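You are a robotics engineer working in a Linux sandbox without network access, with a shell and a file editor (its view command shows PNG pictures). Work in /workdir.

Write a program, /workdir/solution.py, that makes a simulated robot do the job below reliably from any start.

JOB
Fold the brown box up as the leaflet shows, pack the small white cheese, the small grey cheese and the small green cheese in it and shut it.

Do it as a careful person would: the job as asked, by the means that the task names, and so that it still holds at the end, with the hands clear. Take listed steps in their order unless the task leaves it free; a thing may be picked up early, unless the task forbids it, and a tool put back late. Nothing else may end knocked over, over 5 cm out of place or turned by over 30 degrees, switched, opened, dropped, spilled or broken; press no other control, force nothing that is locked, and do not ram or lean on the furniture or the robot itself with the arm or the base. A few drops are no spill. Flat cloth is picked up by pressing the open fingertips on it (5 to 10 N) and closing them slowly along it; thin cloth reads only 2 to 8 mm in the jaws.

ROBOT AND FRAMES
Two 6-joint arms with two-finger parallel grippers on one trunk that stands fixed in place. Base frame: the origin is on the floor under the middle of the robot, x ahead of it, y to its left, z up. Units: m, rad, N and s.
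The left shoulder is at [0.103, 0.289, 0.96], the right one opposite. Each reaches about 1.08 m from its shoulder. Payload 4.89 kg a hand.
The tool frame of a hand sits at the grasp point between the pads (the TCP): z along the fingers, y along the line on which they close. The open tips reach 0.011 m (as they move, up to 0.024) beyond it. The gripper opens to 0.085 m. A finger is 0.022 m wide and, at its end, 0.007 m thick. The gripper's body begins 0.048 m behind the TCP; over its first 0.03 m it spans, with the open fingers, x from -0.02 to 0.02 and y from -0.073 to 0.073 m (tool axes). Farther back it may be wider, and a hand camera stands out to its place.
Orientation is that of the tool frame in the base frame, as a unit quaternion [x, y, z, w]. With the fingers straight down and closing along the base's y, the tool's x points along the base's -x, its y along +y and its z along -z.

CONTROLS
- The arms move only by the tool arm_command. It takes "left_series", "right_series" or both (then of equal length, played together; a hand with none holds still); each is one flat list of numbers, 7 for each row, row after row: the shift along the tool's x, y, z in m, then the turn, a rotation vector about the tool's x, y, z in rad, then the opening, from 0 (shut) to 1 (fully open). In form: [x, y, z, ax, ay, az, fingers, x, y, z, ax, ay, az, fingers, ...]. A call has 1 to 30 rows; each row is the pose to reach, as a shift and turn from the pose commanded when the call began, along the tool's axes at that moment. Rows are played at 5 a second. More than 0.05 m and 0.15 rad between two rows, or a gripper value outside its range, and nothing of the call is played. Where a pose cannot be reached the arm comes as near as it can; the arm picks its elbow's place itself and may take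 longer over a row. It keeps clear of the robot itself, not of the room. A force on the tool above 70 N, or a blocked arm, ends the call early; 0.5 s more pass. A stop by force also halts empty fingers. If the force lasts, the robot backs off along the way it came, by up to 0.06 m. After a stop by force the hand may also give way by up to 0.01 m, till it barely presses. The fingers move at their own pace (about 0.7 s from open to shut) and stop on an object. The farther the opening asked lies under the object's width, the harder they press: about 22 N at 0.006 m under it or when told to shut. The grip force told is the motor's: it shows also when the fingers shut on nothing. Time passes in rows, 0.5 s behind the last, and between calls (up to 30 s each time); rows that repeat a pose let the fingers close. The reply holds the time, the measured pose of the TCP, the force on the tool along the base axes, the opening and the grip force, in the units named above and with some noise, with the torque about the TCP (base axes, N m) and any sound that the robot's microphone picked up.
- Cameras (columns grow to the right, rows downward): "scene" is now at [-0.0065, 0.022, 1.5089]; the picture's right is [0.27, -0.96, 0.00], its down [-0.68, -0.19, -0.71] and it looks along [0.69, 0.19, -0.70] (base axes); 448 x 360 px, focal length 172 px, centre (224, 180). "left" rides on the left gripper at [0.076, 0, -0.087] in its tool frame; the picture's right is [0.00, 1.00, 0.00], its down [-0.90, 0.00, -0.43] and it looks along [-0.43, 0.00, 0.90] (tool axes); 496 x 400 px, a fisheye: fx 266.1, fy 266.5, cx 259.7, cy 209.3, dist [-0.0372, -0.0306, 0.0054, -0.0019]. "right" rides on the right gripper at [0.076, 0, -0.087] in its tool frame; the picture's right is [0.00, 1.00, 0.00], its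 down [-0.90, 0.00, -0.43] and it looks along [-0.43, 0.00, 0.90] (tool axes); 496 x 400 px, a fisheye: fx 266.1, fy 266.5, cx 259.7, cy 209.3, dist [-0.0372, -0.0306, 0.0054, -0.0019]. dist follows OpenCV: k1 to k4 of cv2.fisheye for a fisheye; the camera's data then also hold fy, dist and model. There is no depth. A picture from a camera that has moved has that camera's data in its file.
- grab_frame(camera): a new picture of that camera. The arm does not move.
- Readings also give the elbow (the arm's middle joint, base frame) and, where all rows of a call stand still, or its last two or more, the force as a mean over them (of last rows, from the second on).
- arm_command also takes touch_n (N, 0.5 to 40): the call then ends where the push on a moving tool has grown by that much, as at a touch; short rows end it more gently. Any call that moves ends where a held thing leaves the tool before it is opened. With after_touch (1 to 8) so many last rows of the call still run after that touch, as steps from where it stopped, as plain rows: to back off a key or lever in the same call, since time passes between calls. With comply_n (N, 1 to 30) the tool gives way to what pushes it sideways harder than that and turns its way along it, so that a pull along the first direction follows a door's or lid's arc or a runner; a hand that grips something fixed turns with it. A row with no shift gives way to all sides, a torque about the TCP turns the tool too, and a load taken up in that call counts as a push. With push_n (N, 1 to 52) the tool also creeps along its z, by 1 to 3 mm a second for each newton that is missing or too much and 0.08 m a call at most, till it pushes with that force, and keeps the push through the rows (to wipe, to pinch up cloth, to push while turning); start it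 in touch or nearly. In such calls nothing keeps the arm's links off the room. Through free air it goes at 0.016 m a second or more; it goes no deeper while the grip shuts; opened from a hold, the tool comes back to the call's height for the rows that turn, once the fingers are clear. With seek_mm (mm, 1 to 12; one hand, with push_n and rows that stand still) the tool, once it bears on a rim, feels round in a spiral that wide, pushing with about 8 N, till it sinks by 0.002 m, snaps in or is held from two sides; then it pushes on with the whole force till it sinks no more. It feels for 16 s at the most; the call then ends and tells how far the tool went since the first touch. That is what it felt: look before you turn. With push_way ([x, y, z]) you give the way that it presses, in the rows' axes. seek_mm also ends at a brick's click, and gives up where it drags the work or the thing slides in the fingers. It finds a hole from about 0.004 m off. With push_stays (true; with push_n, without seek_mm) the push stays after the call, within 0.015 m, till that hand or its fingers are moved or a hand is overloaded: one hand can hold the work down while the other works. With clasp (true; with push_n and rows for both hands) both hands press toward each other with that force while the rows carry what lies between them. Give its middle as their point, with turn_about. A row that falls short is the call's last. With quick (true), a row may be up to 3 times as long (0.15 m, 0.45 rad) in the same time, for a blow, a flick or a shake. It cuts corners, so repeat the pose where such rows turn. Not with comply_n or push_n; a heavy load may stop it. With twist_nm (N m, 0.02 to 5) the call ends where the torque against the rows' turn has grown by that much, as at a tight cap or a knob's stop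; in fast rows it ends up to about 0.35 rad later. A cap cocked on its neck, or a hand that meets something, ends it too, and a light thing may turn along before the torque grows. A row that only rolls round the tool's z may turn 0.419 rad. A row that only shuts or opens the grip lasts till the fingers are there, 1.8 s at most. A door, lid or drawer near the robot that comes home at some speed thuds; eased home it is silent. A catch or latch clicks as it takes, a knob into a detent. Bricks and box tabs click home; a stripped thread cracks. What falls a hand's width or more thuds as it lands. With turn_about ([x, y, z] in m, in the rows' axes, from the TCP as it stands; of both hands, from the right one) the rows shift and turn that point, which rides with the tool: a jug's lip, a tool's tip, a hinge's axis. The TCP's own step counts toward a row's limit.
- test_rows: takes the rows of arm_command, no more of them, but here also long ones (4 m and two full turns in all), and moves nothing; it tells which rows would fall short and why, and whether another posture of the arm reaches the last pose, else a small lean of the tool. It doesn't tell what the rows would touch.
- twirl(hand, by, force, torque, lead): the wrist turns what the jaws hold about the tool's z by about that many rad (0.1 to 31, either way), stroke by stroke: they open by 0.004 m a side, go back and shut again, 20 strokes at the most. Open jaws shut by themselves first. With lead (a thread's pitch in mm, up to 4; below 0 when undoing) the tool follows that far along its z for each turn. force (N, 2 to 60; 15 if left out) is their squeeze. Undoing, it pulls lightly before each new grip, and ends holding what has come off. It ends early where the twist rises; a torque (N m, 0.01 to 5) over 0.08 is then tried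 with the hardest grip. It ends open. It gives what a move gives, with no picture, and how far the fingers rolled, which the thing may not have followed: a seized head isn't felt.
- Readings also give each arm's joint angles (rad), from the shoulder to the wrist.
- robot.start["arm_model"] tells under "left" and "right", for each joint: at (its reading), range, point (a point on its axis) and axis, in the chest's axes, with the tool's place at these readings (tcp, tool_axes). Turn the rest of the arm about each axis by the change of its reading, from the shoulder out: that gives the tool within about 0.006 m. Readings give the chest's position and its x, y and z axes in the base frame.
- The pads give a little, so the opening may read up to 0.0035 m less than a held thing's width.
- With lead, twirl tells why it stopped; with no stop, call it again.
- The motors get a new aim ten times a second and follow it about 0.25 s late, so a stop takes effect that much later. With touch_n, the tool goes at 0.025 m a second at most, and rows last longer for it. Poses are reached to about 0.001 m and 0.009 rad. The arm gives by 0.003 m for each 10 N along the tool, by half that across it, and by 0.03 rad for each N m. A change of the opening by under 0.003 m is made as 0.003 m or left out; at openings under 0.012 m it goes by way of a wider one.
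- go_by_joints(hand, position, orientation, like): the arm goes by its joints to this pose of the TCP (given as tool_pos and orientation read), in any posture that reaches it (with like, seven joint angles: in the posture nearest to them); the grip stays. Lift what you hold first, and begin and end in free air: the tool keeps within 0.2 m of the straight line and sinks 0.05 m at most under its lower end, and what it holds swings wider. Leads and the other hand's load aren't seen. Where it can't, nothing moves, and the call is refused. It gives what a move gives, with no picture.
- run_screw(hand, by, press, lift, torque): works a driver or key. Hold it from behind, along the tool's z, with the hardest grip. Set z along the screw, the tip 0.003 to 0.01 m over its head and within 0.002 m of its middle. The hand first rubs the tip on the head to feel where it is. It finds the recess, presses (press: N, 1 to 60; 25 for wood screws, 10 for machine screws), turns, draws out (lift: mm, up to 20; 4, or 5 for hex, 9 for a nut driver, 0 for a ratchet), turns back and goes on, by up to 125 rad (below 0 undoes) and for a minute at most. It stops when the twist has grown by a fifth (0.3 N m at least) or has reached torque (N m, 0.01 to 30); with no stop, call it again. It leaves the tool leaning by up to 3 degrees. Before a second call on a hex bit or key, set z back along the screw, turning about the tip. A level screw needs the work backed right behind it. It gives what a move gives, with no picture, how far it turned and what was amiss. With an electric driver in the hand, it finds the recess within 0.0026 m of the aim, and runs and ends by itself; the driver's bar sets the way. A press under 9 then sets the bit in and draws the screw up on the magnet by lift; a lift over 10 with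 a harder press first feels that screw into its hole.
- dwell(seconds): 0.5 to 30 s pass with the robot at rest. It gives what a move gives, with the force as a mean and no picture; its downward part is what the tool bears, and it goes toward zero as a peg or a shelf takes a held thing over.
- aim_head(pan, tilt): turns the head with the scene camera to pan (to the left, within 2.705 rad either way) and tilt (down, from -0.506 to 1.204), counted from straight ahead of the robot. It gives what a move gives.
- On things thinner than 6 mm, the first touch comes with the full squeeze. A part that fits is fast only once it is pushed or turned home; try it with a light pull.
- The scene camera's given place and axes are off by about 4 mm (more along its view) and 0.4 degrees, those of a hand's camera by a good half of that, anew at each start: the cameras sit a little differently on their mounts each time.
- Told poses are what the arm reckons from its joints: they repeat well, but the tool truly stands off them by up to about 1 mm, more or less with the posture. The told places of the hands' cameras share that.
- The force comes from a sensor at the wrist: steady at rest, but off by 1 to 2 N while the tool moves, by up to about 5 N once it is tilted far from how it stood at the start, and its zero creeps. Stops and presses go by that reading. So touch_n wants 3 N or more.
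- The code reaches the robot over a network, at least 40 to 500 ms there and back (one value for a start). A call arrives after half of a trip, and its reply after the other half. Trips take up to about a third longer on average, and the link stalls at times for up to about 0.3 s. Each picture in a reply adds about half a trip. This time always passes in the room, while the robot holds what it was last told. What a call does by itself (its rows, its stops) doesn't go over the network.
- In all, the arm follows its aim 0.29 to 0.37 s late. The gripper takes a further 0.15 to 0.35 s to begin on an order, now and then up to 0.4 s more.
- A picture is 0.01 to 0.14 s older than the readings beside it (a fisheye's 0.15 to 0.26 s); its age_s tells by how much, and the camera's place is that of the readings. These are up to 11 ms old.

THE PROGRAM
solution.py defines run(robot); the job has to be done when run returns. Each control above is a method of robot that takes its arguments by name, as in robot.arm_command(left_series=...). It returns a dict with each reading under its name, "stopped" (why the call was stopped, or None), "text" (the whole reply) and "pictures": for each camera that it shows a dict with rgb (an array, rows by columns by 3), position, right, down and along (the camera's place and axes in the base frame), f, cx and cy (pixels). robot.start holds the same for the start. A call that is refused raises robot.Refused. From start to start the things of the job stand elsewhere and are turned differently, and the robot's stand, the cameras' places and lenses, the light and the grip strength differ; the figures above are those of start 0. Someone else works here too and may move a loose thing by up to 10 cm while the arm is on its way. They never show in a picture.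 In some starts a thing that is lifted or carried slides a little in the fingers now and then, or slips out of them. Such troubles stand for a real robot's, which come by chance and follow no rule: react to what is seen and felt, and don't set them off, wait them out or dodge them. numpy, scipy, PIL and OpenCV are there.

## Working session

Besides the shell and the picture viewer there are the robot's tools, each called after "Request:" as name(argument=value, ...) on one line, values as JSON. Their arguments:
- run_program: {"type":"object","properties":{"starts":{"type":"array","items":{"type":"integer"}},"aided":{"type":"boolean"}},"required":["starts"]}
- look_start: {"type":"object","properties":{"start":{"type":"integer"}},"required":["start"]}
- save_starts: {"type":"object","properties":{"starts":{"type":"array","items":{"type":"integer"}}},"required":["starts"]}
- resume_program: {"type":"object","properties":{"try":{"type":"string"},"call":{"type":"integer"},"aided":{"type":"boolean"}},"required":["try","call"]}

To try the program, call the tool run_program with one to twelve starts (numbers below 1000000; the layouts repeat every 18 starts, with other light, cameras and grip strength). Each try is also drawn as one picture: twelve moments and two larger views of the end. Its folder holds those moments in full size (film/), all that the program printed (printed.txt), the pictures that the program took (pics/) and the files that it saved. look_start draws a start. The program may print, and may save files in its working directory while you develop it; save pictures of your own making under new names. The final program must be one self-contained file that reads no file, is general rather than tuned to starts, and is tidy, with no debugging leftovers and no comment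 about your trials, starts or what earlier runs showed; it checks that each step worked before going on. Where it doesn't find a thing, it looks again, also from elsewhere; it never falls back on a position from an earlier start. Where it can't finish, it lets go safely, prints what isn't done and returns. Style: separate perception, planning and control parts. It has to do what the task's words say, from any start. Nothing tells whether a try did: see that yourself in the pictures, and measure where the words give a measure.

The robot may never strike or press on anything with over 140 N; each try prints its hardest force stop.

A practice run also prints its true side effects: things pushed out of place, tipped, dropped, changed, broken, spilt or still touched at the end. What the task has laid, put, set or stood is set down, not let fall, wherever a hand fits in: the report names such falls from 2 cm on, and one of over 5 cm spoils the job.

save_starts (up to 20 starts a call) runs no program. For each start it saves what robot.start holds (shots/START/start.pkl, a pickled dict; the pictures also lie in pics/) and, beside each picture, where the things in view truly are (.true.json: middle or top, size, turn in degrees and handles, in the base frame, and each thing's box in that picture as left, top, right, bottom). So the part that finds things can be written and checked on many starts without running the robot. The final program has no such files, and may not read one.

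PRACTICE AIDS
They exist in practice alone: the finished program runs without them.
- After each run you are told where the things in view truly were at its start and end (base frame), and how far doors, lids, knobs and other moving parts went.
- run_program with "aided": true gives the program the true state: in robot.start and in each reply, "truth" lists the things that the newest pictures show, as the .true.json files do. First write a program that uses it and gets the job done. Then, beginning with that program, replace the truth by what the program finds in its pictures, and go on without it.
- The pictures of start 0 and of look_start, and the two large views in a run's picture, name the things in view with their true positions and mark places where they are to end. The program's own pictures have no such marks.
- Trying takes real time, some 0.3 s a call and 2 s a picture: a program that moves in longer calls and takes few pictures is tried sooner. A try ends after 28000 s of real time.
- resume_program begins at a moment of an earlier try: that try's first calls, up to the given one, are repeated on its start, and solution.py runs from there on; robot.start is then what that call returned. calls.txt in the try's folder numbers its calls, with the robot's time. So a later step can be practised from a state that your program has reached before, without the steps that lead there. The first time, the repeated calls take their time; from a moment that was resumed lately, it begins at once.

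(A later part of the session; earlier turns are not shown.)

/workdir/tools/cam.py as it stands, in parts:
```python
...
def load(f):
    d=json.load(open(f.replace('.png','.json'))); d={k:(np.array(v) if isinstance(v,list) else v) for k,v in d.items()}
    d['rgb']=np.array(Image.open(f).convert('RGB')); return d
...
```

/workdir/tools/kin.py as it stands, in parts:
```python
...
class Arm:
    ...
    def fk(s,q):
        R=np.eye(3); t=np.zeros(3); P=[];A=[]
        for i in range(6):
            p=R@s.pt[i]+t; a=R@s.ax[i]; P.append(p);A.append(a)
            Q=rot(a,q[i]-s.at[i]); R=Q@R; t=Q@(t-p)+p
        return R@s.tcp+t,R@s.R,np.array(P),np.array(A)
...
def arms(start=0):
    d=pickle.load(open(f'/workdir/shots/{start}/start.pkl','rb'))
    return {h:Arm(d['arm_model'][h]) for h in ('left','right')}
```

```bash
cd /workdir && ls -la . dev tools runs && cat dev/base.py
```

```text
.:
total 48
drwxr-xr-x  9 agent agent 4096 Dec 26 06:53 .
drwxr-xr-x 22 root  root  4096 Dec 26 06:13 ..
drwxr-xr-x  2 agent agent 4096 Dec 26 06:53 dev
drwxr-xr-x  2 agent agent 4096 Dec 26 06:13 pics
drwxr-xr-x 12 agent agent 4096 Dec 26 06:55 runs
drwxr-xr-x 20 agent agent 4096 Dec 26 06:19 shots
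-rw-r--r--  1 agent agent 5474 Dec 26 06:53 solution.py
drwxr-xr-x  3 agent agent 4096 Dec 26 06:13 start0
drwxr-xr-x  2 agent agent 4096 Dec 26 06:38 tools
drwxr-xr-x  2 agent agent 4096 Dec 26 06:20 view

dev:
total 32
drwxr-xr-x 2 agent agent 4096 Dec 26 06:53 .
drwxr-xr-x 9 agent agent 4096 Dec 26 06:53 ..
-rw-r--r-- 1 agent agent 4120 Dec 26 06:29 base.py
-rw-r--r-- 1 agent agent  811 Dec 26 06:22 t1.py
-rw-r--r-- 1 agent agent 1085 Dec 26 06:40 t2.py
-rw-r--r-- 1 agent agent  857 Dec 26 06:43 t3.py
-rw-r--r-- 1 agent agent 1354 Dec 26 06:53 t4.py

runs:
total 48
drwxr-xr-x 12 agent agent 4096 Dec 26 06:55 .
drwxr-xr-x  9 agent agent 4096 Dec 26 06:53 ..
drwxr-xr-x  4 agent agent 4096 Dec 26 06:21 002_start2
drwxr-xr-x  4 agent agent 4096 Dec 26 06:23 003_start2
drwxr-xr-x  4 agent agent 4096 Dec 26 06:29 004_start1
drwxr-xr-x  4 agent agent 4096 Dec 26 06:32 005_start1
drwxr-xr-x  4 agent agent 4096 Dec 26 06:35 006_start1
drwxr-xr-x  4 agent agent 4096 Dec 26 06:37 007_start1
drwxr-xr-x  4 agent agent 4096 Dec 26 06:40 008_start14
drwxr-xr-x  4 agent agent 4096 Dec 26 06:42 009_start14
drwxr-xr-x  4 agent agent 4096 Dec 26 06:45 010_start14
drwxr-xr-x  4 agent agent 4096 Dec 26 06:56 011_start14

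tools:
total 28
drwxr-xr-x 2 agent agent 4096 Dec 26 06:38 .
drwxr-xr-x 9 agent agent 4096 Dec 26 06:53 ..
-rw-r--r-- 1 agent agent  991 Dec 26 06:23 cam.py
-rw-r--r-- 1 agent agent 1443 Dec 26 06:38 kin.py
-rw-r--r-- 1 agent agent  519 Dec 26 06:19 list_truth.py
-rw-r--r-- 1 agent agent 1040 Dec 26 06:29 mont.py
-rw-r--r-- 1 agent agent  707 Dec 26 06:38 top.py
import numpy as np, cv2, json, pickle
from scipy.spatial.transform import Rotation as Rot, Slerp
def unit(v):
    v=np.asarray(v,float); return v/np.linalg.norm(v)
def frame(z,x):
    z=unit(z); x=np.asarray(x,float); x=unit(x-z*(x@z)); return np.column_stack([x,np.cross(z,x),z])
def frame_y(z,y):
    z=unit(z); y=np.asarray(y,float); y=unit(y-z*(y@z)); return np.column_stack([np.cross(y,z),y,z])
class Rig:
    def __init__(s,robot):
        s.r=robot; s.last=robot.start; s.cmd={}; s.open={}
        for h in ('left','right'):
            s.sync(h); s.open[h]=min(1,s.last[h+'_finger_gap']/0.085)
    def meas(s,h):
        return np.array(s.last[h+'_tool_pos']),Rot.from_quat(s.last[h+'_orientation']).as_matrix()
    def sync(s,h): s.cmd[h]=s.meas(h)
    def move(s,h,p,R=None,g=None,step=0.045,turn=0.14,**kw):
        p0,R0=s.cmd[h]; R=R0 if R is None else R; p=np.asarray(p,float)
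        g=s.open[h] if g is None else g
        rv=Rot.from_matrix(R0.T@R).as_rotvec()
        n=max(1,int(np.ceil(max(np.linalg.norm(p-p0)/step,np.linalg.norm(rv)/turn))))
        poses=[(p0+(p-p0)*k/n,R0@Rot.from_rotvec(rv*k/n).as_matrix(),g) for k in range(1,n+1)]
        return s.play({h:poses},**kw)
    def play(s,series,**kw):
        n=max(len(v) for v in series.values())
        for i in range(0,n,30):
            args={}
            for h,poses in series.items():
                poses=(poses+[poses[-1]]*(n-len(poses)))[i:i+30]
                p0,R0=s.cmd[h]; rows=[]
                for p,R,g in poses:
                    rows+=[*(R0.T@(p-p0)),*Rot.from_matrix(R0.T@R).as_rotvec(),g]
                args[h+'_series']=[float(x) for x in rows]
                s.cmd[h]=poses[-1][:2]; s.open[h]=poses[-1][2]
            s.last=s.r.arm_command(**args,**kw)
            if s.last['stopped']:
                pass
                for h in series: s.sync(h)
                break
        return s.last
ZT=0.740
def tipz(gap):
    y=0.037-(0.0854-gap)/2
    return 0.011+np.sqrt(0.0575**2-y*y)-0.044
SHORT={'right side':'Rs','left side':'Ls','right front ear':'Rfe','left front ear':'Lfe','right back ear':'Rbe','left back ear':'Lbe','front wall':'fw','wall top':'wt','inner wall':'iw','back wall':'bw','lid':'lid','lid flap':'flap','right lid wing':'Rw','left lid wing':'Lw'}
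def truth_box(rep):
    th={t['name']:t for t in rep['truth']}
    if 'brown box' not in th: return None
    b=th['brown box']; a=np.radians(b['yaw'])
    R=np.array([[np.cos(a),-np.sin(a),0],[np.sin(a),np.cos(a),0],[0,0,1]])
    return np.array([b['centre'][0],b['centre'][1],ZT]),R
def angles(rep):
    if 'truth' not in rep: return ''
    th={t['name']:t for t in rep['truth']}
    s=' '.join(f"{v}={th['brown box '+k]['now']:.0f}" for k,v in SHORT.items() if 'brown box '+k in th and abs(th['brown box '+k]['now'])>0.6)
    if 'brown box' in th: b=th['brown box']; s+=f" box={b['centre']},{b['yaw']},{b['tilt']}"
    return s
class Dev(Rig):
    def setbox(s,box): s.o,s.B=box
    def W(s,p): return s.o+s.B@(np.asarray(p,float)*1e-3)
    def pose(s,pt,z,y,gap,finger=0,dx=0):
        """pt (box mm): place of the tip edge of the pad of finger (+1,-1; 0 middle)"""
        R=frame_y(s.B@unit(z),s.B@np.asarray(y,float))
        return s.W(pt)-R@[dx*1e-3,finger*gap*1e-3/2,tipz(gap*1e-3)],R,min(1,gap/85)
    def log(s,tag='',hands=('left','right')):
        r=s.last; out=f"{r['clock']:.1f} {tag}"
        for h in hands:
            p,R=s.meas(h); gap=r[h+'_finger_gap']
            tip=s.B.T@(p+R[:,2]*tipz(gap)-s.o)*1e3; e=s.B.T@(p-s.cmd[h][0])*1e3
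            f=s.B.T@np.array(r[h+'_ft_force'])
            out+=f" |{h[0].upper()} {fm(tip)} e{fm(e)} F{fm(f)} g{gap*1e3:.1f}"
        print(out,'|',angles(r), r.get('sound') or '')
        for l in r['text'].split('\n'):
            if not any(l.startswith(k) for k in ('clock','left_','right_','chest','head pan','right joints','left joints')): print('    >>',l[:130])
    def dwell(s,t): s.last=s.r.dwell(seconds=t); return s.last
    def grab(s,c): r=s.r.grab_frame(camera=c); s.last={**s.last,**r}; return r['pictures'][c]

def fm(v): return '('+' '.join(f'{x:.1f}' for x in v)+')'
```

```bash
cd /workdir && cat dev/t2.py dev/t3.py && cat tools/cam.py tools/kin.py tools/mont.py && cat shots/14/*scene*.true.json | head -150
```

```text
def run(robot):
    g=Dev(robot); g.setbox(truth_box(robot.start))
    d=np.radians
    zl=[0,np.sin(d(5)),-np.cos(d(5))]
    H=lambda z,x=-75: g.pose([x,-20,z],zl,[-0.5,-0.85,0],0)
    g.move('left',*H(80))
    g.move('left',*H(10))
    g.move('left',*H(-5),touch_n=4); g.log('touch')
    g.play({'left':[(*g.cmd['left'],0)]*8},push_n=35,push_stays=True); g.log('push')
    a=d(3); zr=[-np.sin(a),0,-np.cos(a)]
    P=lambda x,z,a=3: g.pose([x,0,z],[-np.sin(d(a)),0,-np.cos(d(a))],[1,0,0],85,1)
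    g.move('right',*P(142,80)); g.log('R above')
    g.move('right',*P(142,8))
    g.move('right',*P(142,-5),touch_n=3); g.log('R table')
    g.move('right',*P(138,0.2))
    g.move('right',*P(126,0.2)); g.log('edge')
    r=39
    g.play({'right':[P(86.5+r*np.cos(d(th)),0.2+r*np.sin(d(th)),3+th/4) for th in (10,20)]}); g.log('arc')
    g.play({'right':[P(86.5+r*np.cos(d(th)),0.2+r*np.sin(d(th)),3+th/4) for th in (30,40,50)]}); g.log('arc')
    g.dwell(1); g.log()
    g.move('right',*P(150,60)); g.log('away')
    g.dwell(3); g.log()
    g.grab('right'); g.grab('left'); g.grab('scene')
def run(robot):
    g=Dev(robot); g.grab('right'); g.setbox((np.array([0.780,-0.042,0.74]),Rot.from_euler('z',-177.3,degrees=True).as_matrix()))
    d=np.radians; R=('right',)
    P=lambda x,z,a=45: g.pose([x,0,z],[-np.sin(d(a)),0,-np.cos(d(a))],[1,0,0],85,1)
    g.move('right',*P(150,60)); g.move('right',*P(145,7)); g.move('right',*P(120,7)); g.log('under',R)
    A=lambda th,r=33,a=45:P(86.5+r*np.cos(d(th))+1.5*np.sin(d(th)),1.5+r*np.sin(d(th))-1.5*np.cos(d(th)),a)
    g.play({'right':[A(30),A(45)]}); g.log('45',R)
    cur=45
    for top in (60,90,105,120,135,150):
        g.play({'right':[A(t) for t in range(cur,top+1,15)]}); g.dwell(0.5); g.log(f'to {top}',R)
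        cur=max(30,top-60)
        g.play({'right':[A(t) for t in range(top,cur-1,-15)]}); g.log('back',R)
    for k in range(3):
        g.dwell(5); g.log('wait',R)
    g.grab('right')
import numpy as np, json, cv2
from PIL import Image
def load(f):
    d=json.load(open(f.replace('.png','.json'))); d={k:(np.array(v) if isinstance(v,list) else v) for k,v in d.items()}
    d['rgb']=np.array(Image.open(f).convert('RGB')); return d
def project(d,P):
    Q=(P-d['position'])@np.column_stack([d['right'],d['down'],d['along']])
    if 'dist' in d:
        r=np.hypot(Q[...,0],Q[...,1])+1e-12; t=np.arctan2(r,Q[...,2]); k=d['dist']; t2=t*t
        td=t*(1+t2*(k[0]+t2*(k[1]+t2*(k[2]+t2*k[3]))))
        td=np.where(t>1.35,10,td)
        return np.stack([d['cx']+d['f']*td*Q[...,0]/r,d['cy']+d['fy']*td*Q[...,1]/r],-1)
    return np.stack([d['cx']+d['f']*Q[...,0]/Q[...,2],d['cy']+d['f']*Q[...,1]/Q[...,2]],-1)
def rectify(d,o,ex,ey,w,h,res):
    u,v=np.meshgrid(np.arange(w),np.arange(h))
    P=np.asarray(o)+u[...,None]*res*np.asarray(ex)+v[...,None]*res*np.asarray(ey)
    uv=project(d,P).astype(np.float32)
    return cv2.remap(d['rgb'],uv[...,0],uv[...,1],cv2.INTER_CUBIC),uv
import numpy as np, pickle
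from scipy.spatial.transform import Rotation as Rot
def rot(a,t):
    K=np.array([[0,-a[2],a[1]],[a[2],0,-a[0]],[-a[1],a[0],0]]); return np.eye(3)+np.sin(t)*K+(1-np.cos(t))*K@K
class Arm:
    def __init__(s,m,chest=(0,0,0.96)):
        idx=[0,1,3,4,5,6]
        s.at=np.array(m['at'])[idx]; s.rng=np.array(m['range'])[idx]; s.pt=np.array(m['point'])[idx]+chest
        s.ax=np.array(m['axis'])[idx]; s.ax/=np.linalg.norm(s.ax,axis=1)[:,None]
        s.tcp=np.array(m['tcp'])+chest; s.R=Rot.from_matrix(np.array(m['tool_axes']).T).as_matrix()
    def fk(s,q):
        R=np.eye(3); t=np.zeros(3); P=[];A=[]
        for i in range(6):
            p=R@s.pt[i]+t; a=R@s.ax[i]; P.append(p);A.append(a)
            Q=rot(a,q[i]-s.at[i]); R=Q@R; t=Q@(t-p)+p
        return R@s.tcp+t,R@s.R,np.array(P),np.array(A)
    def ik(s,p,R,q=None,it=60):
        q=(s.at if q is None else q).copy()
        for _ in range(it):
            pc,Rc,P,A=s.fk(q); e=np.r_[p-pc,0.3*Rot.from_matrix(R@Rc.T).as_rotvec()]
            if np.linalg.norm(e)<1e-4: break
            J=np.vstack([np.cross(A,pc-P).T,0.3*A.T])
            dq=J.T@np.linalg.solve(J@J.T+1e-4*np.eye(6),e); m=abs(dq).max()
            q=np.clip(q+dq*min(1,0.3/m),s.rng[:,0],s.rng[:,1])
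        return q,np.linalg.norm(e)
def arms(start=0):
    d=pickle.load(open(f'/workdir/shots/{start}/start.pkl','rb'))
    return {h:Arm(d['arm_model'][h]) for h in ('left','right')}
import sys,glob
from PIL import Image, ImageDraw
def mont(fs,out,cols=3,scale=1.3,crop=None):
    ims=[]
    for f in fs:
        im=Image.open(f).convert('RGB')
        if crop: im=im.crop(crop)
        im=im.resize((int(im.width*scale),int(im.height*scale)),Image.LANCZOS)
        im=im.point(lambda v:int(255*(v/255)**0.75))
        ImageDraw.Draw(im).text((3,3),f.split('/')[-1],fill=(255,255,0)); ims.append(im)
    w=max(i.width for i in ims); h=max(i.height for i in ims); cols=min(cols,len(ims))
    M=Image.new('RGB',(w*cols,h*((len(ims)+cols-1)//cols)))
    for k,i in enumerate(ims): M.paste(i,((k%cols)*w,(k//cols)*h))
    M.save(out)
if __name__=='__main__':
    run=sorted(glob.glob(f'runs/{sys.argv[1]}*'))[-1]
    fs=[f for f in sorted(glob.glob(run+'/pics/*.png')) if '/000_' not in f]
    sl=eval('slice('+sys.argv[2].replace(':',',')+')') if len(sys.argv)>2 else slice(None)
    fs=fs[sl]; print(len(fs))
    mont(fs,'view/a.png',int(sys.argv[3]) if len(sys.argv)>3 else 3,float(sys.argv[4]) if len(sys.argv)>4 else 1.0)cat: 'shots/14/*scene*.true.json': No such file or directory
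```

```bash
cd /workdir && ls shots/14 shots/14/* pics start0/pics view runs/011_start14 runs/011_start14/film; python3 -c "
import json,glob
f=glob.glob('shots/14/**/*scene*.true.json',recursive=True)[0]
d=json.load(open(f))
for t in (d if isinstance(d,list) else d.get('things',d)): print(t)
"
```

```text
shots/14/start.pkl

pics:

runs/011_start14:
calls.txt
film
film.png
pics
printed.txt
solution.py

runs/011_start14/film:
00_0s.png
01_6s.png
02_6s.png
03_12s.png
04_19s.png
05_19s.png
06_24s.png
07_24s.png
08_30s.png
09_35s.png
10_35s.png
11_40s.png

shots/14:
pics
start.pkl

shots/14/pics:
000_left.json
000_left.png
000_left.true.json
000_right.json
000_right.png
000_right.true.json
000_scene.json
000_scene.png
000_scene.true.json

start0/pics:
000_left.json
000_left.png
000_right.json
000_right.png
000_scene.json
000_scene.png

view:
a.png
b.png
m0.png
m1.png
{'name': 'brown box', 'centre': [0.775, -0.041, 0.741], 'size': [0.173, 0.163, 0.003], 'yaw': -177.0, 'tilt': 0, 'foot_top_z': [0.74, 0.743], 'box': [219, 162, 253, 186]}
{'name': 'small white cheese', 'centre': [0.955, 0.268, 0.749], 'size': [0.054, 0.054, 0.018], 'yaw': -139.0, 'tilt': 0, 'foot_top_z': [0.74, 0.758], 'box': [175, 146, 185, 154]}
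{'name': 'brown box inside', 'top': [0.775, -0.043, 0.743], 'size': [0.146, 0.126], 'yaw': -177.0}
{'name': 'small grey cheese', 'centre': [0.643, 0.237, 0.749], 'size': [0.054, 0.054, 0.018], 'yaw': -159.0, 'tilt': 0, 'foot_top_z': [0.74, 0.758], 'box': [169, 186, 182, 197]}
{'name': 'small green cheese', 'centre': [0.941, 0.164, 0.749], 'size': [0.054, 0.054, 0.018], 'yaw': 173.0, 'tilt': 0, 'foot_top_z': [0.74, 0.758], 'box': [193, 147, 203, 155]}
{'name': 'brown box right lid wing', 'centre': [0.684, -0.256, 0.741], 'handles': [[0.67, -0.268, 0.741]], 'moves': 'turns', 'axis': [-0.05, 1.0, 0.0], 'pivot': [0.702, -0.252, 0.741], 'now': 0.0, 'shut_open': [90.0, 0.0], 'box': [264, 184, 293, 191]}
{'name': 'brown box lid', 'centre': [0.784, -0.248, 0.741], 'moves': 'turns', 'axis': [-1.0, -0.05, 0.0], 'pivot': [0.781, -0.172, 0.741], 'now': 0.0, 'shut_open': [90.0, 0.0], 'box': [258, 162, 294, 185]}
{'name': 'brown box right back ear', 'centre': [0.669, -0.152, 0.741], 'handles': [[0.674, -0.172, 0.741]], 'moves': 'turns', 'axis': [-1.0, -0.05, 0.0], 'pivot': [0.667, -0.124, 0.741], 'now': 0.0, 'shut_open': [90.0, 0.0], 'box': [252, 186, 265, 193]}
{'name': 'brown box back wall', 'centre': [0.78, -0.147, 0.741], 'moves': 'turns', 'axis': [-1.0, -0.05, 0.0], 'pivot': [0.779, -0.123, 0.741], 'now': -0.0, 'shut_open': [90.0, 0.0], 'box': [249, 162, 263, 186]}
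{'name': 'brown box lid flap', 'centre': [0.789, -0.344, 0.741], 'handles': [[0.789, -0.357, 0.741]], 'moves': 'turns', 'axis': [-1.0, -0.05, 0.0], 'pivot': [0.788, -0.324, 0.741], 'now': 0.0, 'shut_open': [90.0, 0.0], 'box': [287, 163, 301, 184]}
{'name': 'brown box left lid wing', 'centre': [0.885, -0.247, 0.741], 'handles': [[0.9, -0.257, 0.741]], 'moves': 'turns', 'axis': [0.05, -1.0, 0.0], 'pivot': [0.866, -0.244, 0.741], 'now': 0.0, 'shut_open': [90.0, 0.0], 'box': [259, 157, 285, 162]}
{'name': 'brown box right side', 'centre': [0.664, -0.046, 0.741], 'moves': 'turns', 'axis': [-0.05, 1.0, 0.0], 'pivot': [0.688, -0.045, 0.741], 'now': 0.0, 'shut_open': [90.0, 0.0], 'box': [219, 186, 253, 194]}
{'name': 'brown box left back ear', 'centre': [0.891, -0.142, 0.741], 'handles': [[0.882, -0.163, 0.741]], 'moves': 'turns', 'axis': [-1.0, -0.05, 0.0], 'pivot': [0.89, -0.114, 0.741], 'now': 0.0, 'shut_open': [90.0, 0.0], 'box': [247, 156, 259, 162]}
{'name': 'brown box left side', 'centre': [0.886, -0.036, 0.741], 'moves': 'turns', 'axis': [0.05, -1.0, 0.0], 'pivot': [0.861, -0.037, 0.741], 'now': 0.0, 'shut_open': [90.0, 0.0], 'box': [219, 156, 248, 162]}
{'name': 'brown box right front ear', 'centre': [0.659, 0.061, 0.741], 'handles': [[0.662, 0.084, 0.741]], 'moves': 'turns', 'axis': [1.0, 0.05, 0.0], 'pivot': [0.66, 0.032, 0.741], 'now': -0.0, 'shut_open': [90.0, 0.0], 'box': [207, 187, 220, 194]}
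{'name': 'brown box front wall', 'centre': [0.77, 0.065, 0.741], 'moves': 'turns', 'axis': [1.0, 0.05, 0.0], 'pivot': [0.771, 0.04, 0.741], 'now': -0.0, 'shut_open': [90.0, 0.0], 'box': [208, 162, 219, 187]}
```

View /workdir/start0/pics/000_scene.png

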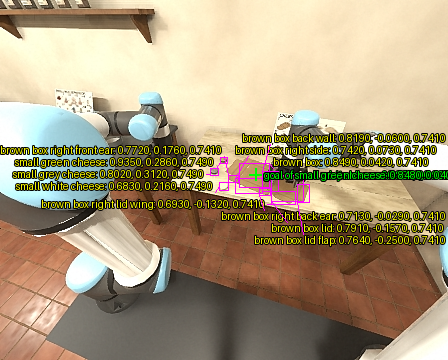

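View /workdir/runs/010_start14/film.png

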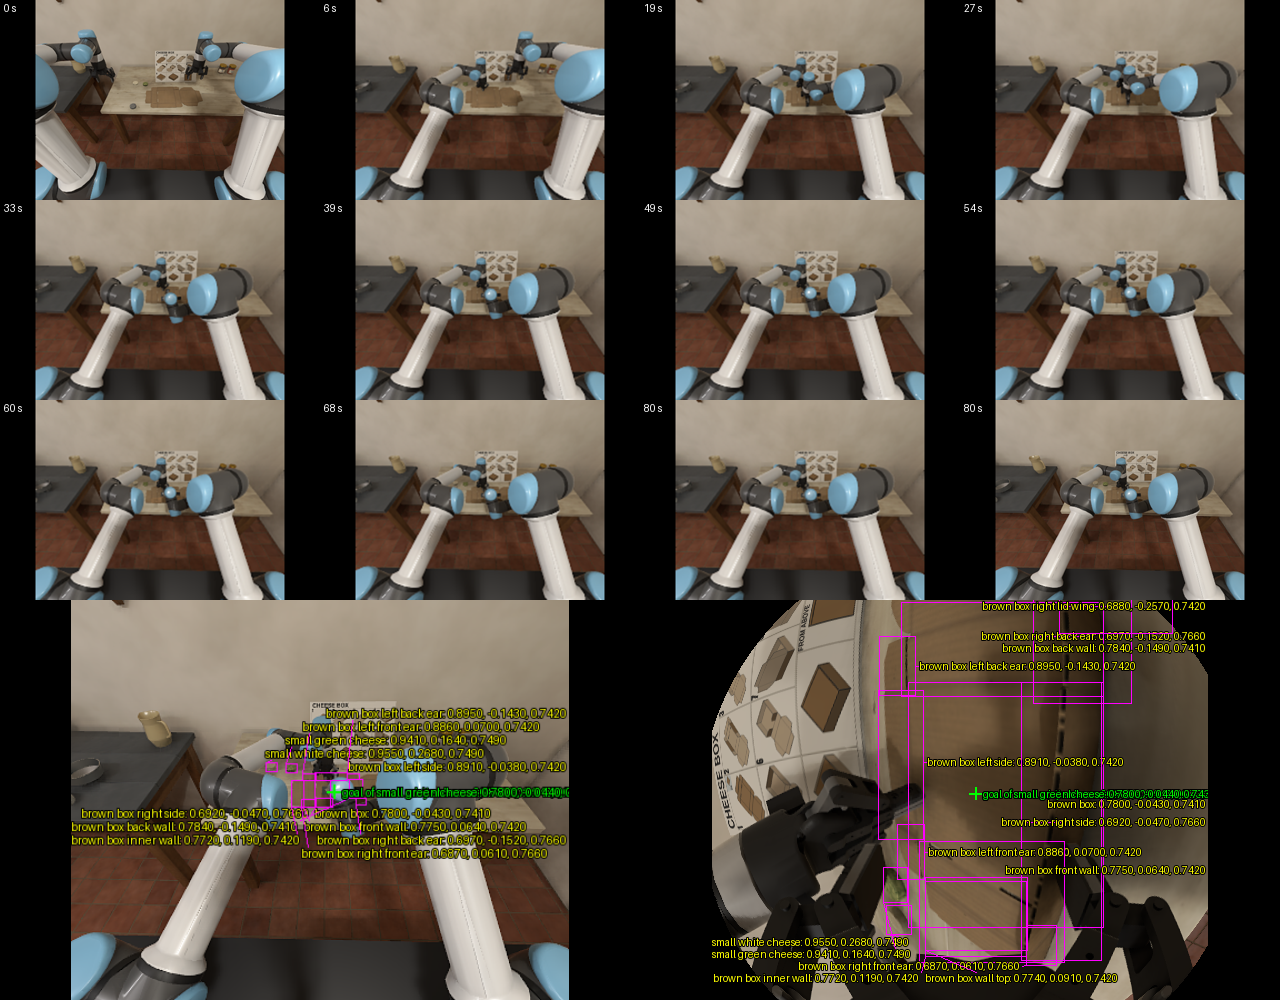

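```bash
cd /workdir && cat runs/010_start14/printed.txt | cut -c1-200; ls runs/00[23]*/pics | head -40; python3 -c "
import json,glob
for f in glob.glob('shots/14/pics/*.true.json'):
  d=json.load(open(f))
  for t in (d if isinstance(d,list) else d.get('things',d)): 
    if 'moves' in t: print(t['name'],t['shut_open'],t['pivot'],t.get('handles'))
    else: print(t)
  break
"
```

```text
31.7 under |R (90.8 0.1 36.3) e(0.8 0.1 -0.8) F(2.0 0.6 0.0) g85.3 | Rs=21 box=[0.78, -0.042, 0.741],-177.0,0 
33.0 45 |R (81.4 0.3 52.7) e(0.5 0.3 -1.2) F(2.9 0.5 -3.4) g85.3 | Rs=42 box=[0.78, -0.042, 0.742],-177.0,0 
35.5 to 60 |R (75.6 0.5 58.2) e(1.3 0.5 -1.3) F(4.7 1.0 -3.2) g85.3 | Rs=54 box=[0.78, -0.042, 0.742],-177.0,0 
36.9 back |R (86.0 -0.0 47.4) e(0.1 -0.0 0.5) F(0.7 1.4 -0.5) g85.3 | Rs=35 box=[0.78, -0.042, 0.741],-177.0,0 
40.0 to 90 |R (59.1 0.1 64.6) e(1.0 0.0 0.0) F(4.9 -0.4 -0.4) g85.3 | Rs=86 box=[0.78, -0.042, 0.741],-177.0,0 
41.9 back |R (85.9 0.5 47.2) e(0.0 0.5 0.3) F(0.0 1.0 0.4) g85.3 | Rs=44 box=[0.78, -0.042, 0.741],-177.0,0 
45.2 to 105 |R (50.9 0.3 64.1) e(1.4 0.3 0.3) F(5.1 1.1 -0.6) g85.3 | Rs=100 box=[0.78, -0.042, 0.741],-177.0,0 
47.1 back |R (80.9 -0.2 54.2) e(-0.1 -0.2 0.3) F(0.1 0.9 0.2) g85.3 | Rs=52 box=[0.78, -0.042, 0.741],-177.0,0 
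50.4 to 120 |R (42.4 0.3 61.4) e(1.0 0.3 0.5) F(4.7 1.9 2.0) g85.3 | Rs=116 box=[0.78, -0.042, 0.741],-177.0,0 
52.3 back |R (74.0 -0.3 59.3) e(-0.4 -0.3 -0.2) F(0.0 0.9 0.2) g85.3 | Rs=62 box=[0.78, -0.042, 0.741],-177.0,0 
55.6 to 135 |R (34.9 -0.0 57.2) e(0.6 -0.0 1.2) F(3.7 2.2 3.2) g85.3 | Rs=132 box=[0.78, -0.043, 0.741],-177.0,0 
57.5 back |R (66.8 0.1 62.9) e(0.2 0.1 -0.2) F(0.3 1.8 -0.1) g85.3 | Rs=73 box=[0.78, -0.043, 0.741],-177.0,0 
60.8 to 150 |R (33.0 -0.0 50.9) e(3.8 -0.0 1.2) F(9.9 2.7 6.3) g86.4 | Rs=140 Rfe=-12 Rbe=-12 box=[0.78, -0.043, 0.741],-177.0,0 
62.6 back |R (58.0 0.3 64.7) e(-0.1 0.3 0.0) F(1.1 1.1 0.2) g85.3 | Rs=88 Rbe=-1 box=[0.78, -0.043, 0.741],-177.0,0 
68.3 wait |R (58.1 0.2 64.7) e(0.0 0.2 0.0) F(1.0 1.3 0.6) g85.3 | Rs=88 Rbe=-1 box=[0.78, -0.043, 0.741],-177.0,0 
74.1 wait |R (58.1 0.2 64.7) e(0.0 0.2 0.0) F(1.0 1.4 0.3) g85.3 | Rs=88 Rbe=-1 box=[0.78, -0.043, 0.741],-177.0,0 
79.8 wait |R (58.1 0.2 64.7) e(0.0 0.2 0.0) F(1.0 1.1 0.6) g85.3 | Rs=88 Rbe=-1 box=[0.78, -0.043, 0.741],-177.0,0 
runs/002_start2/pics:
000_left.json
000_left.png
000_right.json
000_right.png
000_scene.json
000_scene.png
017_right.json
017_right.png

runs/003_start2/pics:
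000_left.json
000_left.png
000_right.json
000_right.png
000_scene.json
000_scene.png
002_right.json
002_right.png
004_right.json
004_right.png
007_right.json
007_right.png
009_right.json
009_right.png
011_right.json
011_right.png
013_right.json
013_right.png
016_right.json
016_right.png
018_right.json
018_right.png
020_right.json
020_right.png
022_right.json
022_right.png
025_right.json
025_right.png
027_right.json
{'name': 'brown box', 'centre': [0.775, -0.041, 0.741], 'size': [0.173, 0.163, 0.003], 'yaw': -177.0, 'tilt': 0, 'foot_top_z': [0.74, 0.743], 'box': [219, 162, 253, 186]}
{'name': 'small white cheese', 'centre': [0.955, 0.268, 0.749], 'size': [0.054, 0.054, 0.018], 'yaw': -139.0, 'tilt': 0, 'foot_top_z': [0.74, 0.758], 'box': [175, 146, 185, 154]}
{'name': 'brown box inside', 'top': [0.775, -0.043, 0.743], 'size': [0.146, 0.126], 'yaw': -177.0}
{'name': 'small grey cheese', 'centre': [0.643, 0.237, 0.749], 'size': [0.054, 0.054, 0.018], 'yaw': -159.0, 'tilt': 0, 'foot_top_z': [0.74, 0.758], 'box': [169, 186, 182, 197]}
{'name': 'small green cheese', 'centre': [0.941, 0.164, 0.749], 'size': [0.054, 0.054, 0.018], 'yaw': 173.0, 'tilt': 0, 'foot_top_z': [0.74, 0.758], 'box': [193, 147, 203, 155]}
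brown box right lid wing [90.0, 0.0] [0.702, -0.252, 0.741] [[0.67, -0.268, 0.741]]
brown box lid [90.0, 0.0] [0.781, -0.172, 0.741] None
brown box right back ear [90.0, 0.0] [0.667, -0.124, 0.741] [[0.674, -0.172, 0.741]]
brown box back wall [90.0, 0.0] [0.779, -0.123, 0.741] None
brown box lid flap [90.0, 0.0] [0.788, -0.324, 0.741] [[0.789, -0.357, 0.741]]
brown box left lid wing [90.0, 0.0] [0.866, -0.244, 0.741] [[0.9, -0.257, 0.741]]
brown box right side [90.0, 0.0] [0.688, -0.045, 0.741] None
brown box left back ear [90.0, 0.0] [0.89, -0.114, 0.741] [[0.882, -0.163, 0.741]]
brown box left side [90.0, 0.0] [0.861, -0.037, 0.741] None
brown box right front ear [90.0, 0.0] [0.66, 0.032, 0.741] [[0.662, 0.084, 0.741]]
brown box front wall [90.0, 0.0] [0.771, 0.04, 0.741] None
```

```bash
cd /workdir && cat runs/010_start14/calls.txt | head -20 | cut -c1-150; python3 -c "
import sys; sys.path.insert(0,'tools')
from kin import *
np.set_printoptions(precision=3,suppress=True)
A=arms(14)
for h,a in A.items():
    p,R,P,Ax=a.fk(a.at)
    print(h,a.at,p); print(np.c_[P,Ax,a.rng])
"; cat tools/list_truth.py; python3 tools/list_truth.py | head -40
```

```text
1 3.0 s arm_command
2 4.3 s arm_command
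3 5.8 s arm_command
4 8.2 s arm_command
5 12.4 s arm_command
6 13.7 s arm_command
7 15.2 s arm_command
8 16.3 s arm_command
9 17.4 s arm_command
10 18.7 s arm_command
11 20.2 s arm_command
12 21.9 s dwell
13 23.2 s arm_command
14 26.9 s dwell
15 27.1 s grab_frame
16 29.3 s arm_command
17 30.6 s arm_command
18 31.7 s arm_command
19 33.0 s arm_command
20 34.2 s arm_command
left [-0.158  0.194  1.669  1.863  1.571 -0.159] [0.631 0.375 1.022]
[[ 0.06   0.42   0.96   0.     0.    -1.    -2.967  2.967]
 [ 0.082  0.284  0.96  -0.158  0.988  0.    -1.658  1.955]
 [ 0.142  0.426  1.377 -0.158  0.988  0.     0.035  2.862]
 [ 0.513  0.485  1.264  0.158 -0.988  0.    -1.152  4.765]
 [ 0.533  0.36   1.264  0.988  0.158  0.    -2.967  2.967]
 [ 0.631  0.375  1.164 -0.     0.     1.    -3.054  3.054]]
right [0.072 0.447 1.395 1.842 1.571 0.071] [ 0.71  -0.239  0.996]
[[ 0.06  -0.42   0.96   0.     0.     1.    -2.967  2.967]
 [ 0.05  -0.282  0.96  -0.072  0.997  0.    -1.658  1.955]
 [ 0.243 -0.4    1.343 -0.072  0.997  0.     0.035  2.862]
 [ 0.619 -0.373  1.238  0.072 -0.997  0.    -1.152  4.765]
 [ 0.61  -0.246  1.238 -0.997 -0.072 -0.001 -2.967  2.967]
 [ 0.71  -0.239  1.139  0.001  0.    -1.    -3.054  3.054]]
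import json,glob,pickle
for s in range(18):
    th={}
    for f in glob.glob(f'shots/{s}/pics/*.true.json'):
        for t in json.load(open(f))['things']: th[t['name']]=t
    d=pickle.load(open(f'shots/{s}/start.pkl','rb'))
    print(s,d['left_tool_pos'],d['right_tool_pos'],d['chest position'],d['head pan, tilt'])
    for n,t in th.items():
        if 'moves' not in t: print('    ',n,t.get('centre',t.get('top')),t['size'],t['yaw'])
    if s==0:
        for n,t in th.items():
            if 'moves' in t: print(t)
0 [0.5286, 0.4336, 1.0062] [0.5538, -0.0875, 0.9864] [-0.0001, -0.0, 0.96] [0.271, 0.777]
     brown box [0.849, 0.042, 0.741] [0.173, 0.163, 0.003] 164.0
     small white cheese [0.683, 0.216, 0.749] [0.054, 0.054, 0.018] -79.0
     brown box inside [0.848, 0.04, 0.743] [0.146, 0.126] 164.0
     small grey cheese [0.802, 0.312, 0.749] [0.054, 0.054, 0.018] 140.0
     small green cheese [0.935, 0.286, 0.749] [0.054, 0.054, 0.018] -61.0
{'name': 'brown box right lid wing', 'centre': [0.693, -0.132, 0.741], 'handles': [[0.676, -0.139, 0.741]], 'moves': 'turns', 'axis': [0.28, 0.96, 0.0], 'pivot': [0.712, -0.134, 0.741], 'now': 0.0, 'shut_open': [90.0, 0.0], 'box': [13, 222, 45, 252]}
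{'name': 'brown box right back ear', 'centre': [0.713, -0.029, 0.741], 'handles': [[0.711, -0.05, 0.741]], 'moves': 'turns', 'axis': [-0.96, 0.28, 0.0], 'pivot': [0.719, -0.002, 0.741], 'now': 0.0, 'shut_open': [90.0, 0.0], 'box': [41, 236, 60, 257]}
{'name': 'brown box right side', 'centre': [0.742, 0.073, 0.741], 'moves': 'turns', 'axis': [0.28, 0.96, 0.0], 'pivot': [0.766, 0.066, 0.741], 'now': 0.0, 'shut_open': [90.0, 0.0], 'box': [56, 240, 117, 283]}
{'name': 'brown box lid', 'centre': [0.791, -0.157, 0.741], 'moves': 'turns', 'axis': [-0.96, 0.28, 0.0], 'pivot': [0.812, -0.084, 0.741], 'now': 0.0, 'shut_open': [90.0, 0.0], 'box': [13, 233, 59, 299]}
{'name': 'brown box lid flap', 'centre': [0.764, -0.25, 0.741], 'handles': [[0.76, -0.262, 0.741]], 'moves': 'turns', 'axis': [-0.96, 0.28, 0.0], 'pivot': [0.77, -0.23, 0.741], 'now': 0.0, 'shut_open': [90.0, 0.0], 'box': [7, 233, 26, 277]}
{'name': 'brown box back wall', 'centre': [0.819, -0.06, 0.741], 'moves': 'turns', 'axis': [-0.96, 0.28, 0.0], 'pivot': [0.826, -0.036, 0.741], 'now': -0.0, 'shut_open': [90.0, 0.0], 'box': [45, 251, 71, 306]}
{'name': 'brown box right front ear', 'centre': [0.772, 0.176, 0.741], 'handles': [[0.782, 0.197, 0.741]], 'moves': 'turns', 'axis': [0.96, -0.28, 0.0], 'pivot': [0.763, 0.148, 0.741], 'now': -0.0, 'shut_open': [90.0, 0.0], 'box': [114, 266, 132, 286]}
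{'name': 'brown box left lid wing', 'centre': [0.887, -0.188, 0.741], 'handles': [[0.897, -0.203, 0.741]], 'moves': 'turns', 'axis': [-0.28, -0.96, 0.0], 'pivot': [0.87, -0.18, 0.741], 'now': 0.0, 'shut_open': [90.0, 0.0], 'box': [27, 280, 59, 305]}
{'name': 'brown box left back ear', 'centre': [0.926, -0.091, 0.741], 'handles': [[0.91, -0.108, 0.741]], 'moves': 'turns', 'axis': [-0.96, 0.28, 0.0], 'pivot': [0.934, -0.064, 0.741], 'now': 0.0, 'shut_open': [90.0, 0.0], 'box': [58, 300, 66, 310]}
1 [0.6334, 0.3294, 0.9879] [0.5775, -0.1354, 1.0334] [-0.0002, 0.0001, 0.96] [0.183, 0.756]
     brown box [0.817, -0.061, 0.741] [0.173, 0.163, 0.003] -175.0
     small white cheese [0.675, 0.325, 0.749] [0.054, 0.054, 0.018] 68.0
     brown box inside [0.818, -0.063, 0.743] [0.146, 0.126] -175.0
     small grey cheese [0.921, 0.363, 0.749] [0.054, 0.054, 0.018] 90.0
     small green cheese [0.927, 0.251, 0.749] [0.054, 0.054, 0.018] 88.0
2 [0.6099, 0.2476, 1.0439] [0.6612, -0.3011, 1.0495] [0.0002, -0.0001, 0.9601] [0.028, 0.763]
     brown box [0.837, -0.155, 0.741] [0.173, 0.163, 0.003] -162.0
     small white cheese [0.724, 0.049, 0.749] [0.054, 0.054, 0.018] 84.0
     brown box inside [0.837, -0.157, 0.743] [0.146, 0.126] -162.0
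     small grey cheese [0.865, 0.132, 0.749] [0.054, 0.054, 0.018] -65.0
     small green cheese [0.829, 0.232, 0.749] [0.054, 0.054, 0.018] -26.0
3 [0.6545, 0.3948, 1.0032] [0.5509, -0.1046, 1.0084] [-0.0001, -0.0001, 0.9602] [0.164, 0.7]
     brown box [0.73, 0.013, 0.741] [0.173, 0.163, 0.003] -164.0
     small white cheese [0.652, 0.215, 0.749] [0.054, 0.054, 0.018] 48.0
     brown box inside [0.73, 0.011, 0.743] [0.146, 0.126] -164.0
     small grey cheese [0.952, 0.074, 0.749] [0.054, 0.054, 0.018] 24.0
     small green cheese [0.915, 0.205, 0.749] [0.054, 0.054, 0.018] -173.0
4 [0.5067, 0.2396, 1.0738] [0.614, -0.1207, 1.0126] [-0.0001, -0.0001, 0.9601] [0.141, 0.792]
     brown box [0.752, -0.058, 0.741] [0.173, 0.163, 0.003] -158.0
     small white cheese [0.761, 0.202, 0.749] [0.054, 0.054, 0.018] -169.0
     brown box inside [0.753, -0.06, 0.743] [0.146, 0.126] -158.0
     small grey cheese [0.884, 0.177, 0.749] [0.054, 0.054, 0.018] 57.0
     small green cheese [0.76, 0.314, 0.749] [0.054, 0.054, 0.018] -148.0
5 [0.611, 0.2961, 1.0156] [0.662, -0.2998, 0.9906] [0.0001, 0.0, 0.9601] [0.223, 0.534]Exception ignored on flushing sys.stdout:
BrokenPipeError: [Errno 32] Broken pipe
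```

View /workdir/runs/010_start14/film/07_60s.png

```text
The path /workdir/runs/010_start14/film/07_60s.png does not exist. Please provide a valid path.
```

```bash
cd /workdir && ls runs/010_start14/film; python3 -c "
from PIL import Image
import glob
f=sorted(glob.glob('runs/010_start14/film/*'))
im=Image.open(f[1]); print(im.size)
a=[Image.open(x).convert('RGB') for x in (f[1],f[6])]
w,h=a[0].size
M=Image.new('RGB',(2*w,h)); M.paste(a[0],(0,0)); M.paste(a[1],(w,0)); M=M.resize((int(M.width*1.5),int(M.height*1.5)),Image.LANCZOS); M.save('view/a.png')
"; python3 - <<'E'
import json,glob
for s in range(18):
    th={}
    for f in glob.glob(f'/workdir/shots/{s}/pics/*.true.json'):
        for t in json.load(open(f))['things']: th[t['name']]=t
    b=th['brown box']
    print(s,b['centre'][:2],b['yaw'],[th[k]['centre'][:2] for k in th if 'cheese' in k])
E
```

```text
00_0s.png
01_6s.png
02_19s.png
03_27s.png
04_33s.png
05_39s.png
06_49s.png
07_54s.png
08_60s.png
09_68s.png
10_80s.png
11_80s.png
(640, 400)
0 [0.849, 0.042] 164.0 [[0.683, 0.216], [0.802, 0.312], [0.935, 0.286]]
1 [0.817, -0.061] -175.0 [[0.675, 0.325], [0.921, 0.363], [0.927, 0.251]]
2 [0.837, -0.155] -162.0 [[0.724, 0.049], [0.865, 0.132], [0.829, 0.232]]
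3 [0.73, 0.013] -164.0 [[0.652, 0.215], [0.952, 0.074], [0.915, 0.205]]
4 [0.752, -0.058] -158.0 [[0.761, 0.202], [0.884, 0.177], [0.76, 0.314]]
5 [0.78, -0.139] -172.0 [[1.054, 0.163], [0.736, 0.109], [0.943, 0.004]]
6 [0.756, -0.168] -177.0 [[0.747, 0.215], [0.832, 0.158], [1.048, 0.081]]
7 [0.837, -0.118] 162.0 [[0.701, 0.189], [0.86, 0.137], [0.828, 0.267]]
8 [0.849, -0.238] 13.0 [[0.877, 0.202], [0.998, 0.025], [0.991, 0.115]]
9 [0.774, -0.073] 166.0 [[0.976, 0.031], [0.963, 0.202], [0.746, 0.209]]
10 [0.737, -0.012] -151.0 [[0.908, 0.174], [0.743, 0.311], [0.8, 0.211]]
11 [0.754, -0.111] 156.0 [[0.822, 0.148], [0.969, -0.112], [1.026, -0.016]]
12 [0.759, -0.224] -153.0 [[0.862, 0.153], [0.715, 0.098], [0.944, 0.041]]
13 [0.748, -0.277] 180.0 [[0.677, -0.023], [0.886, -0.037], [0.887, 0.104]]
14 [0.775, -0.041] -177.0 [[0.955, 0.268], [0.643, 0.237], [0.941, 0.164]]
15 [0.804, -0.12] -177.0 [[0.674, 0.124], [0.87, 0.156], [0.993, 0.048]]
16 [0.827, -0.189] -175.0 [[0.76, 0.154], [0.872, 0.131], [0.991, 0.129]]
17 [0.743, -0.251] -158.0 [[0.713, 0.155], [0.759, 0.043], [0.614, 0.053]]
```

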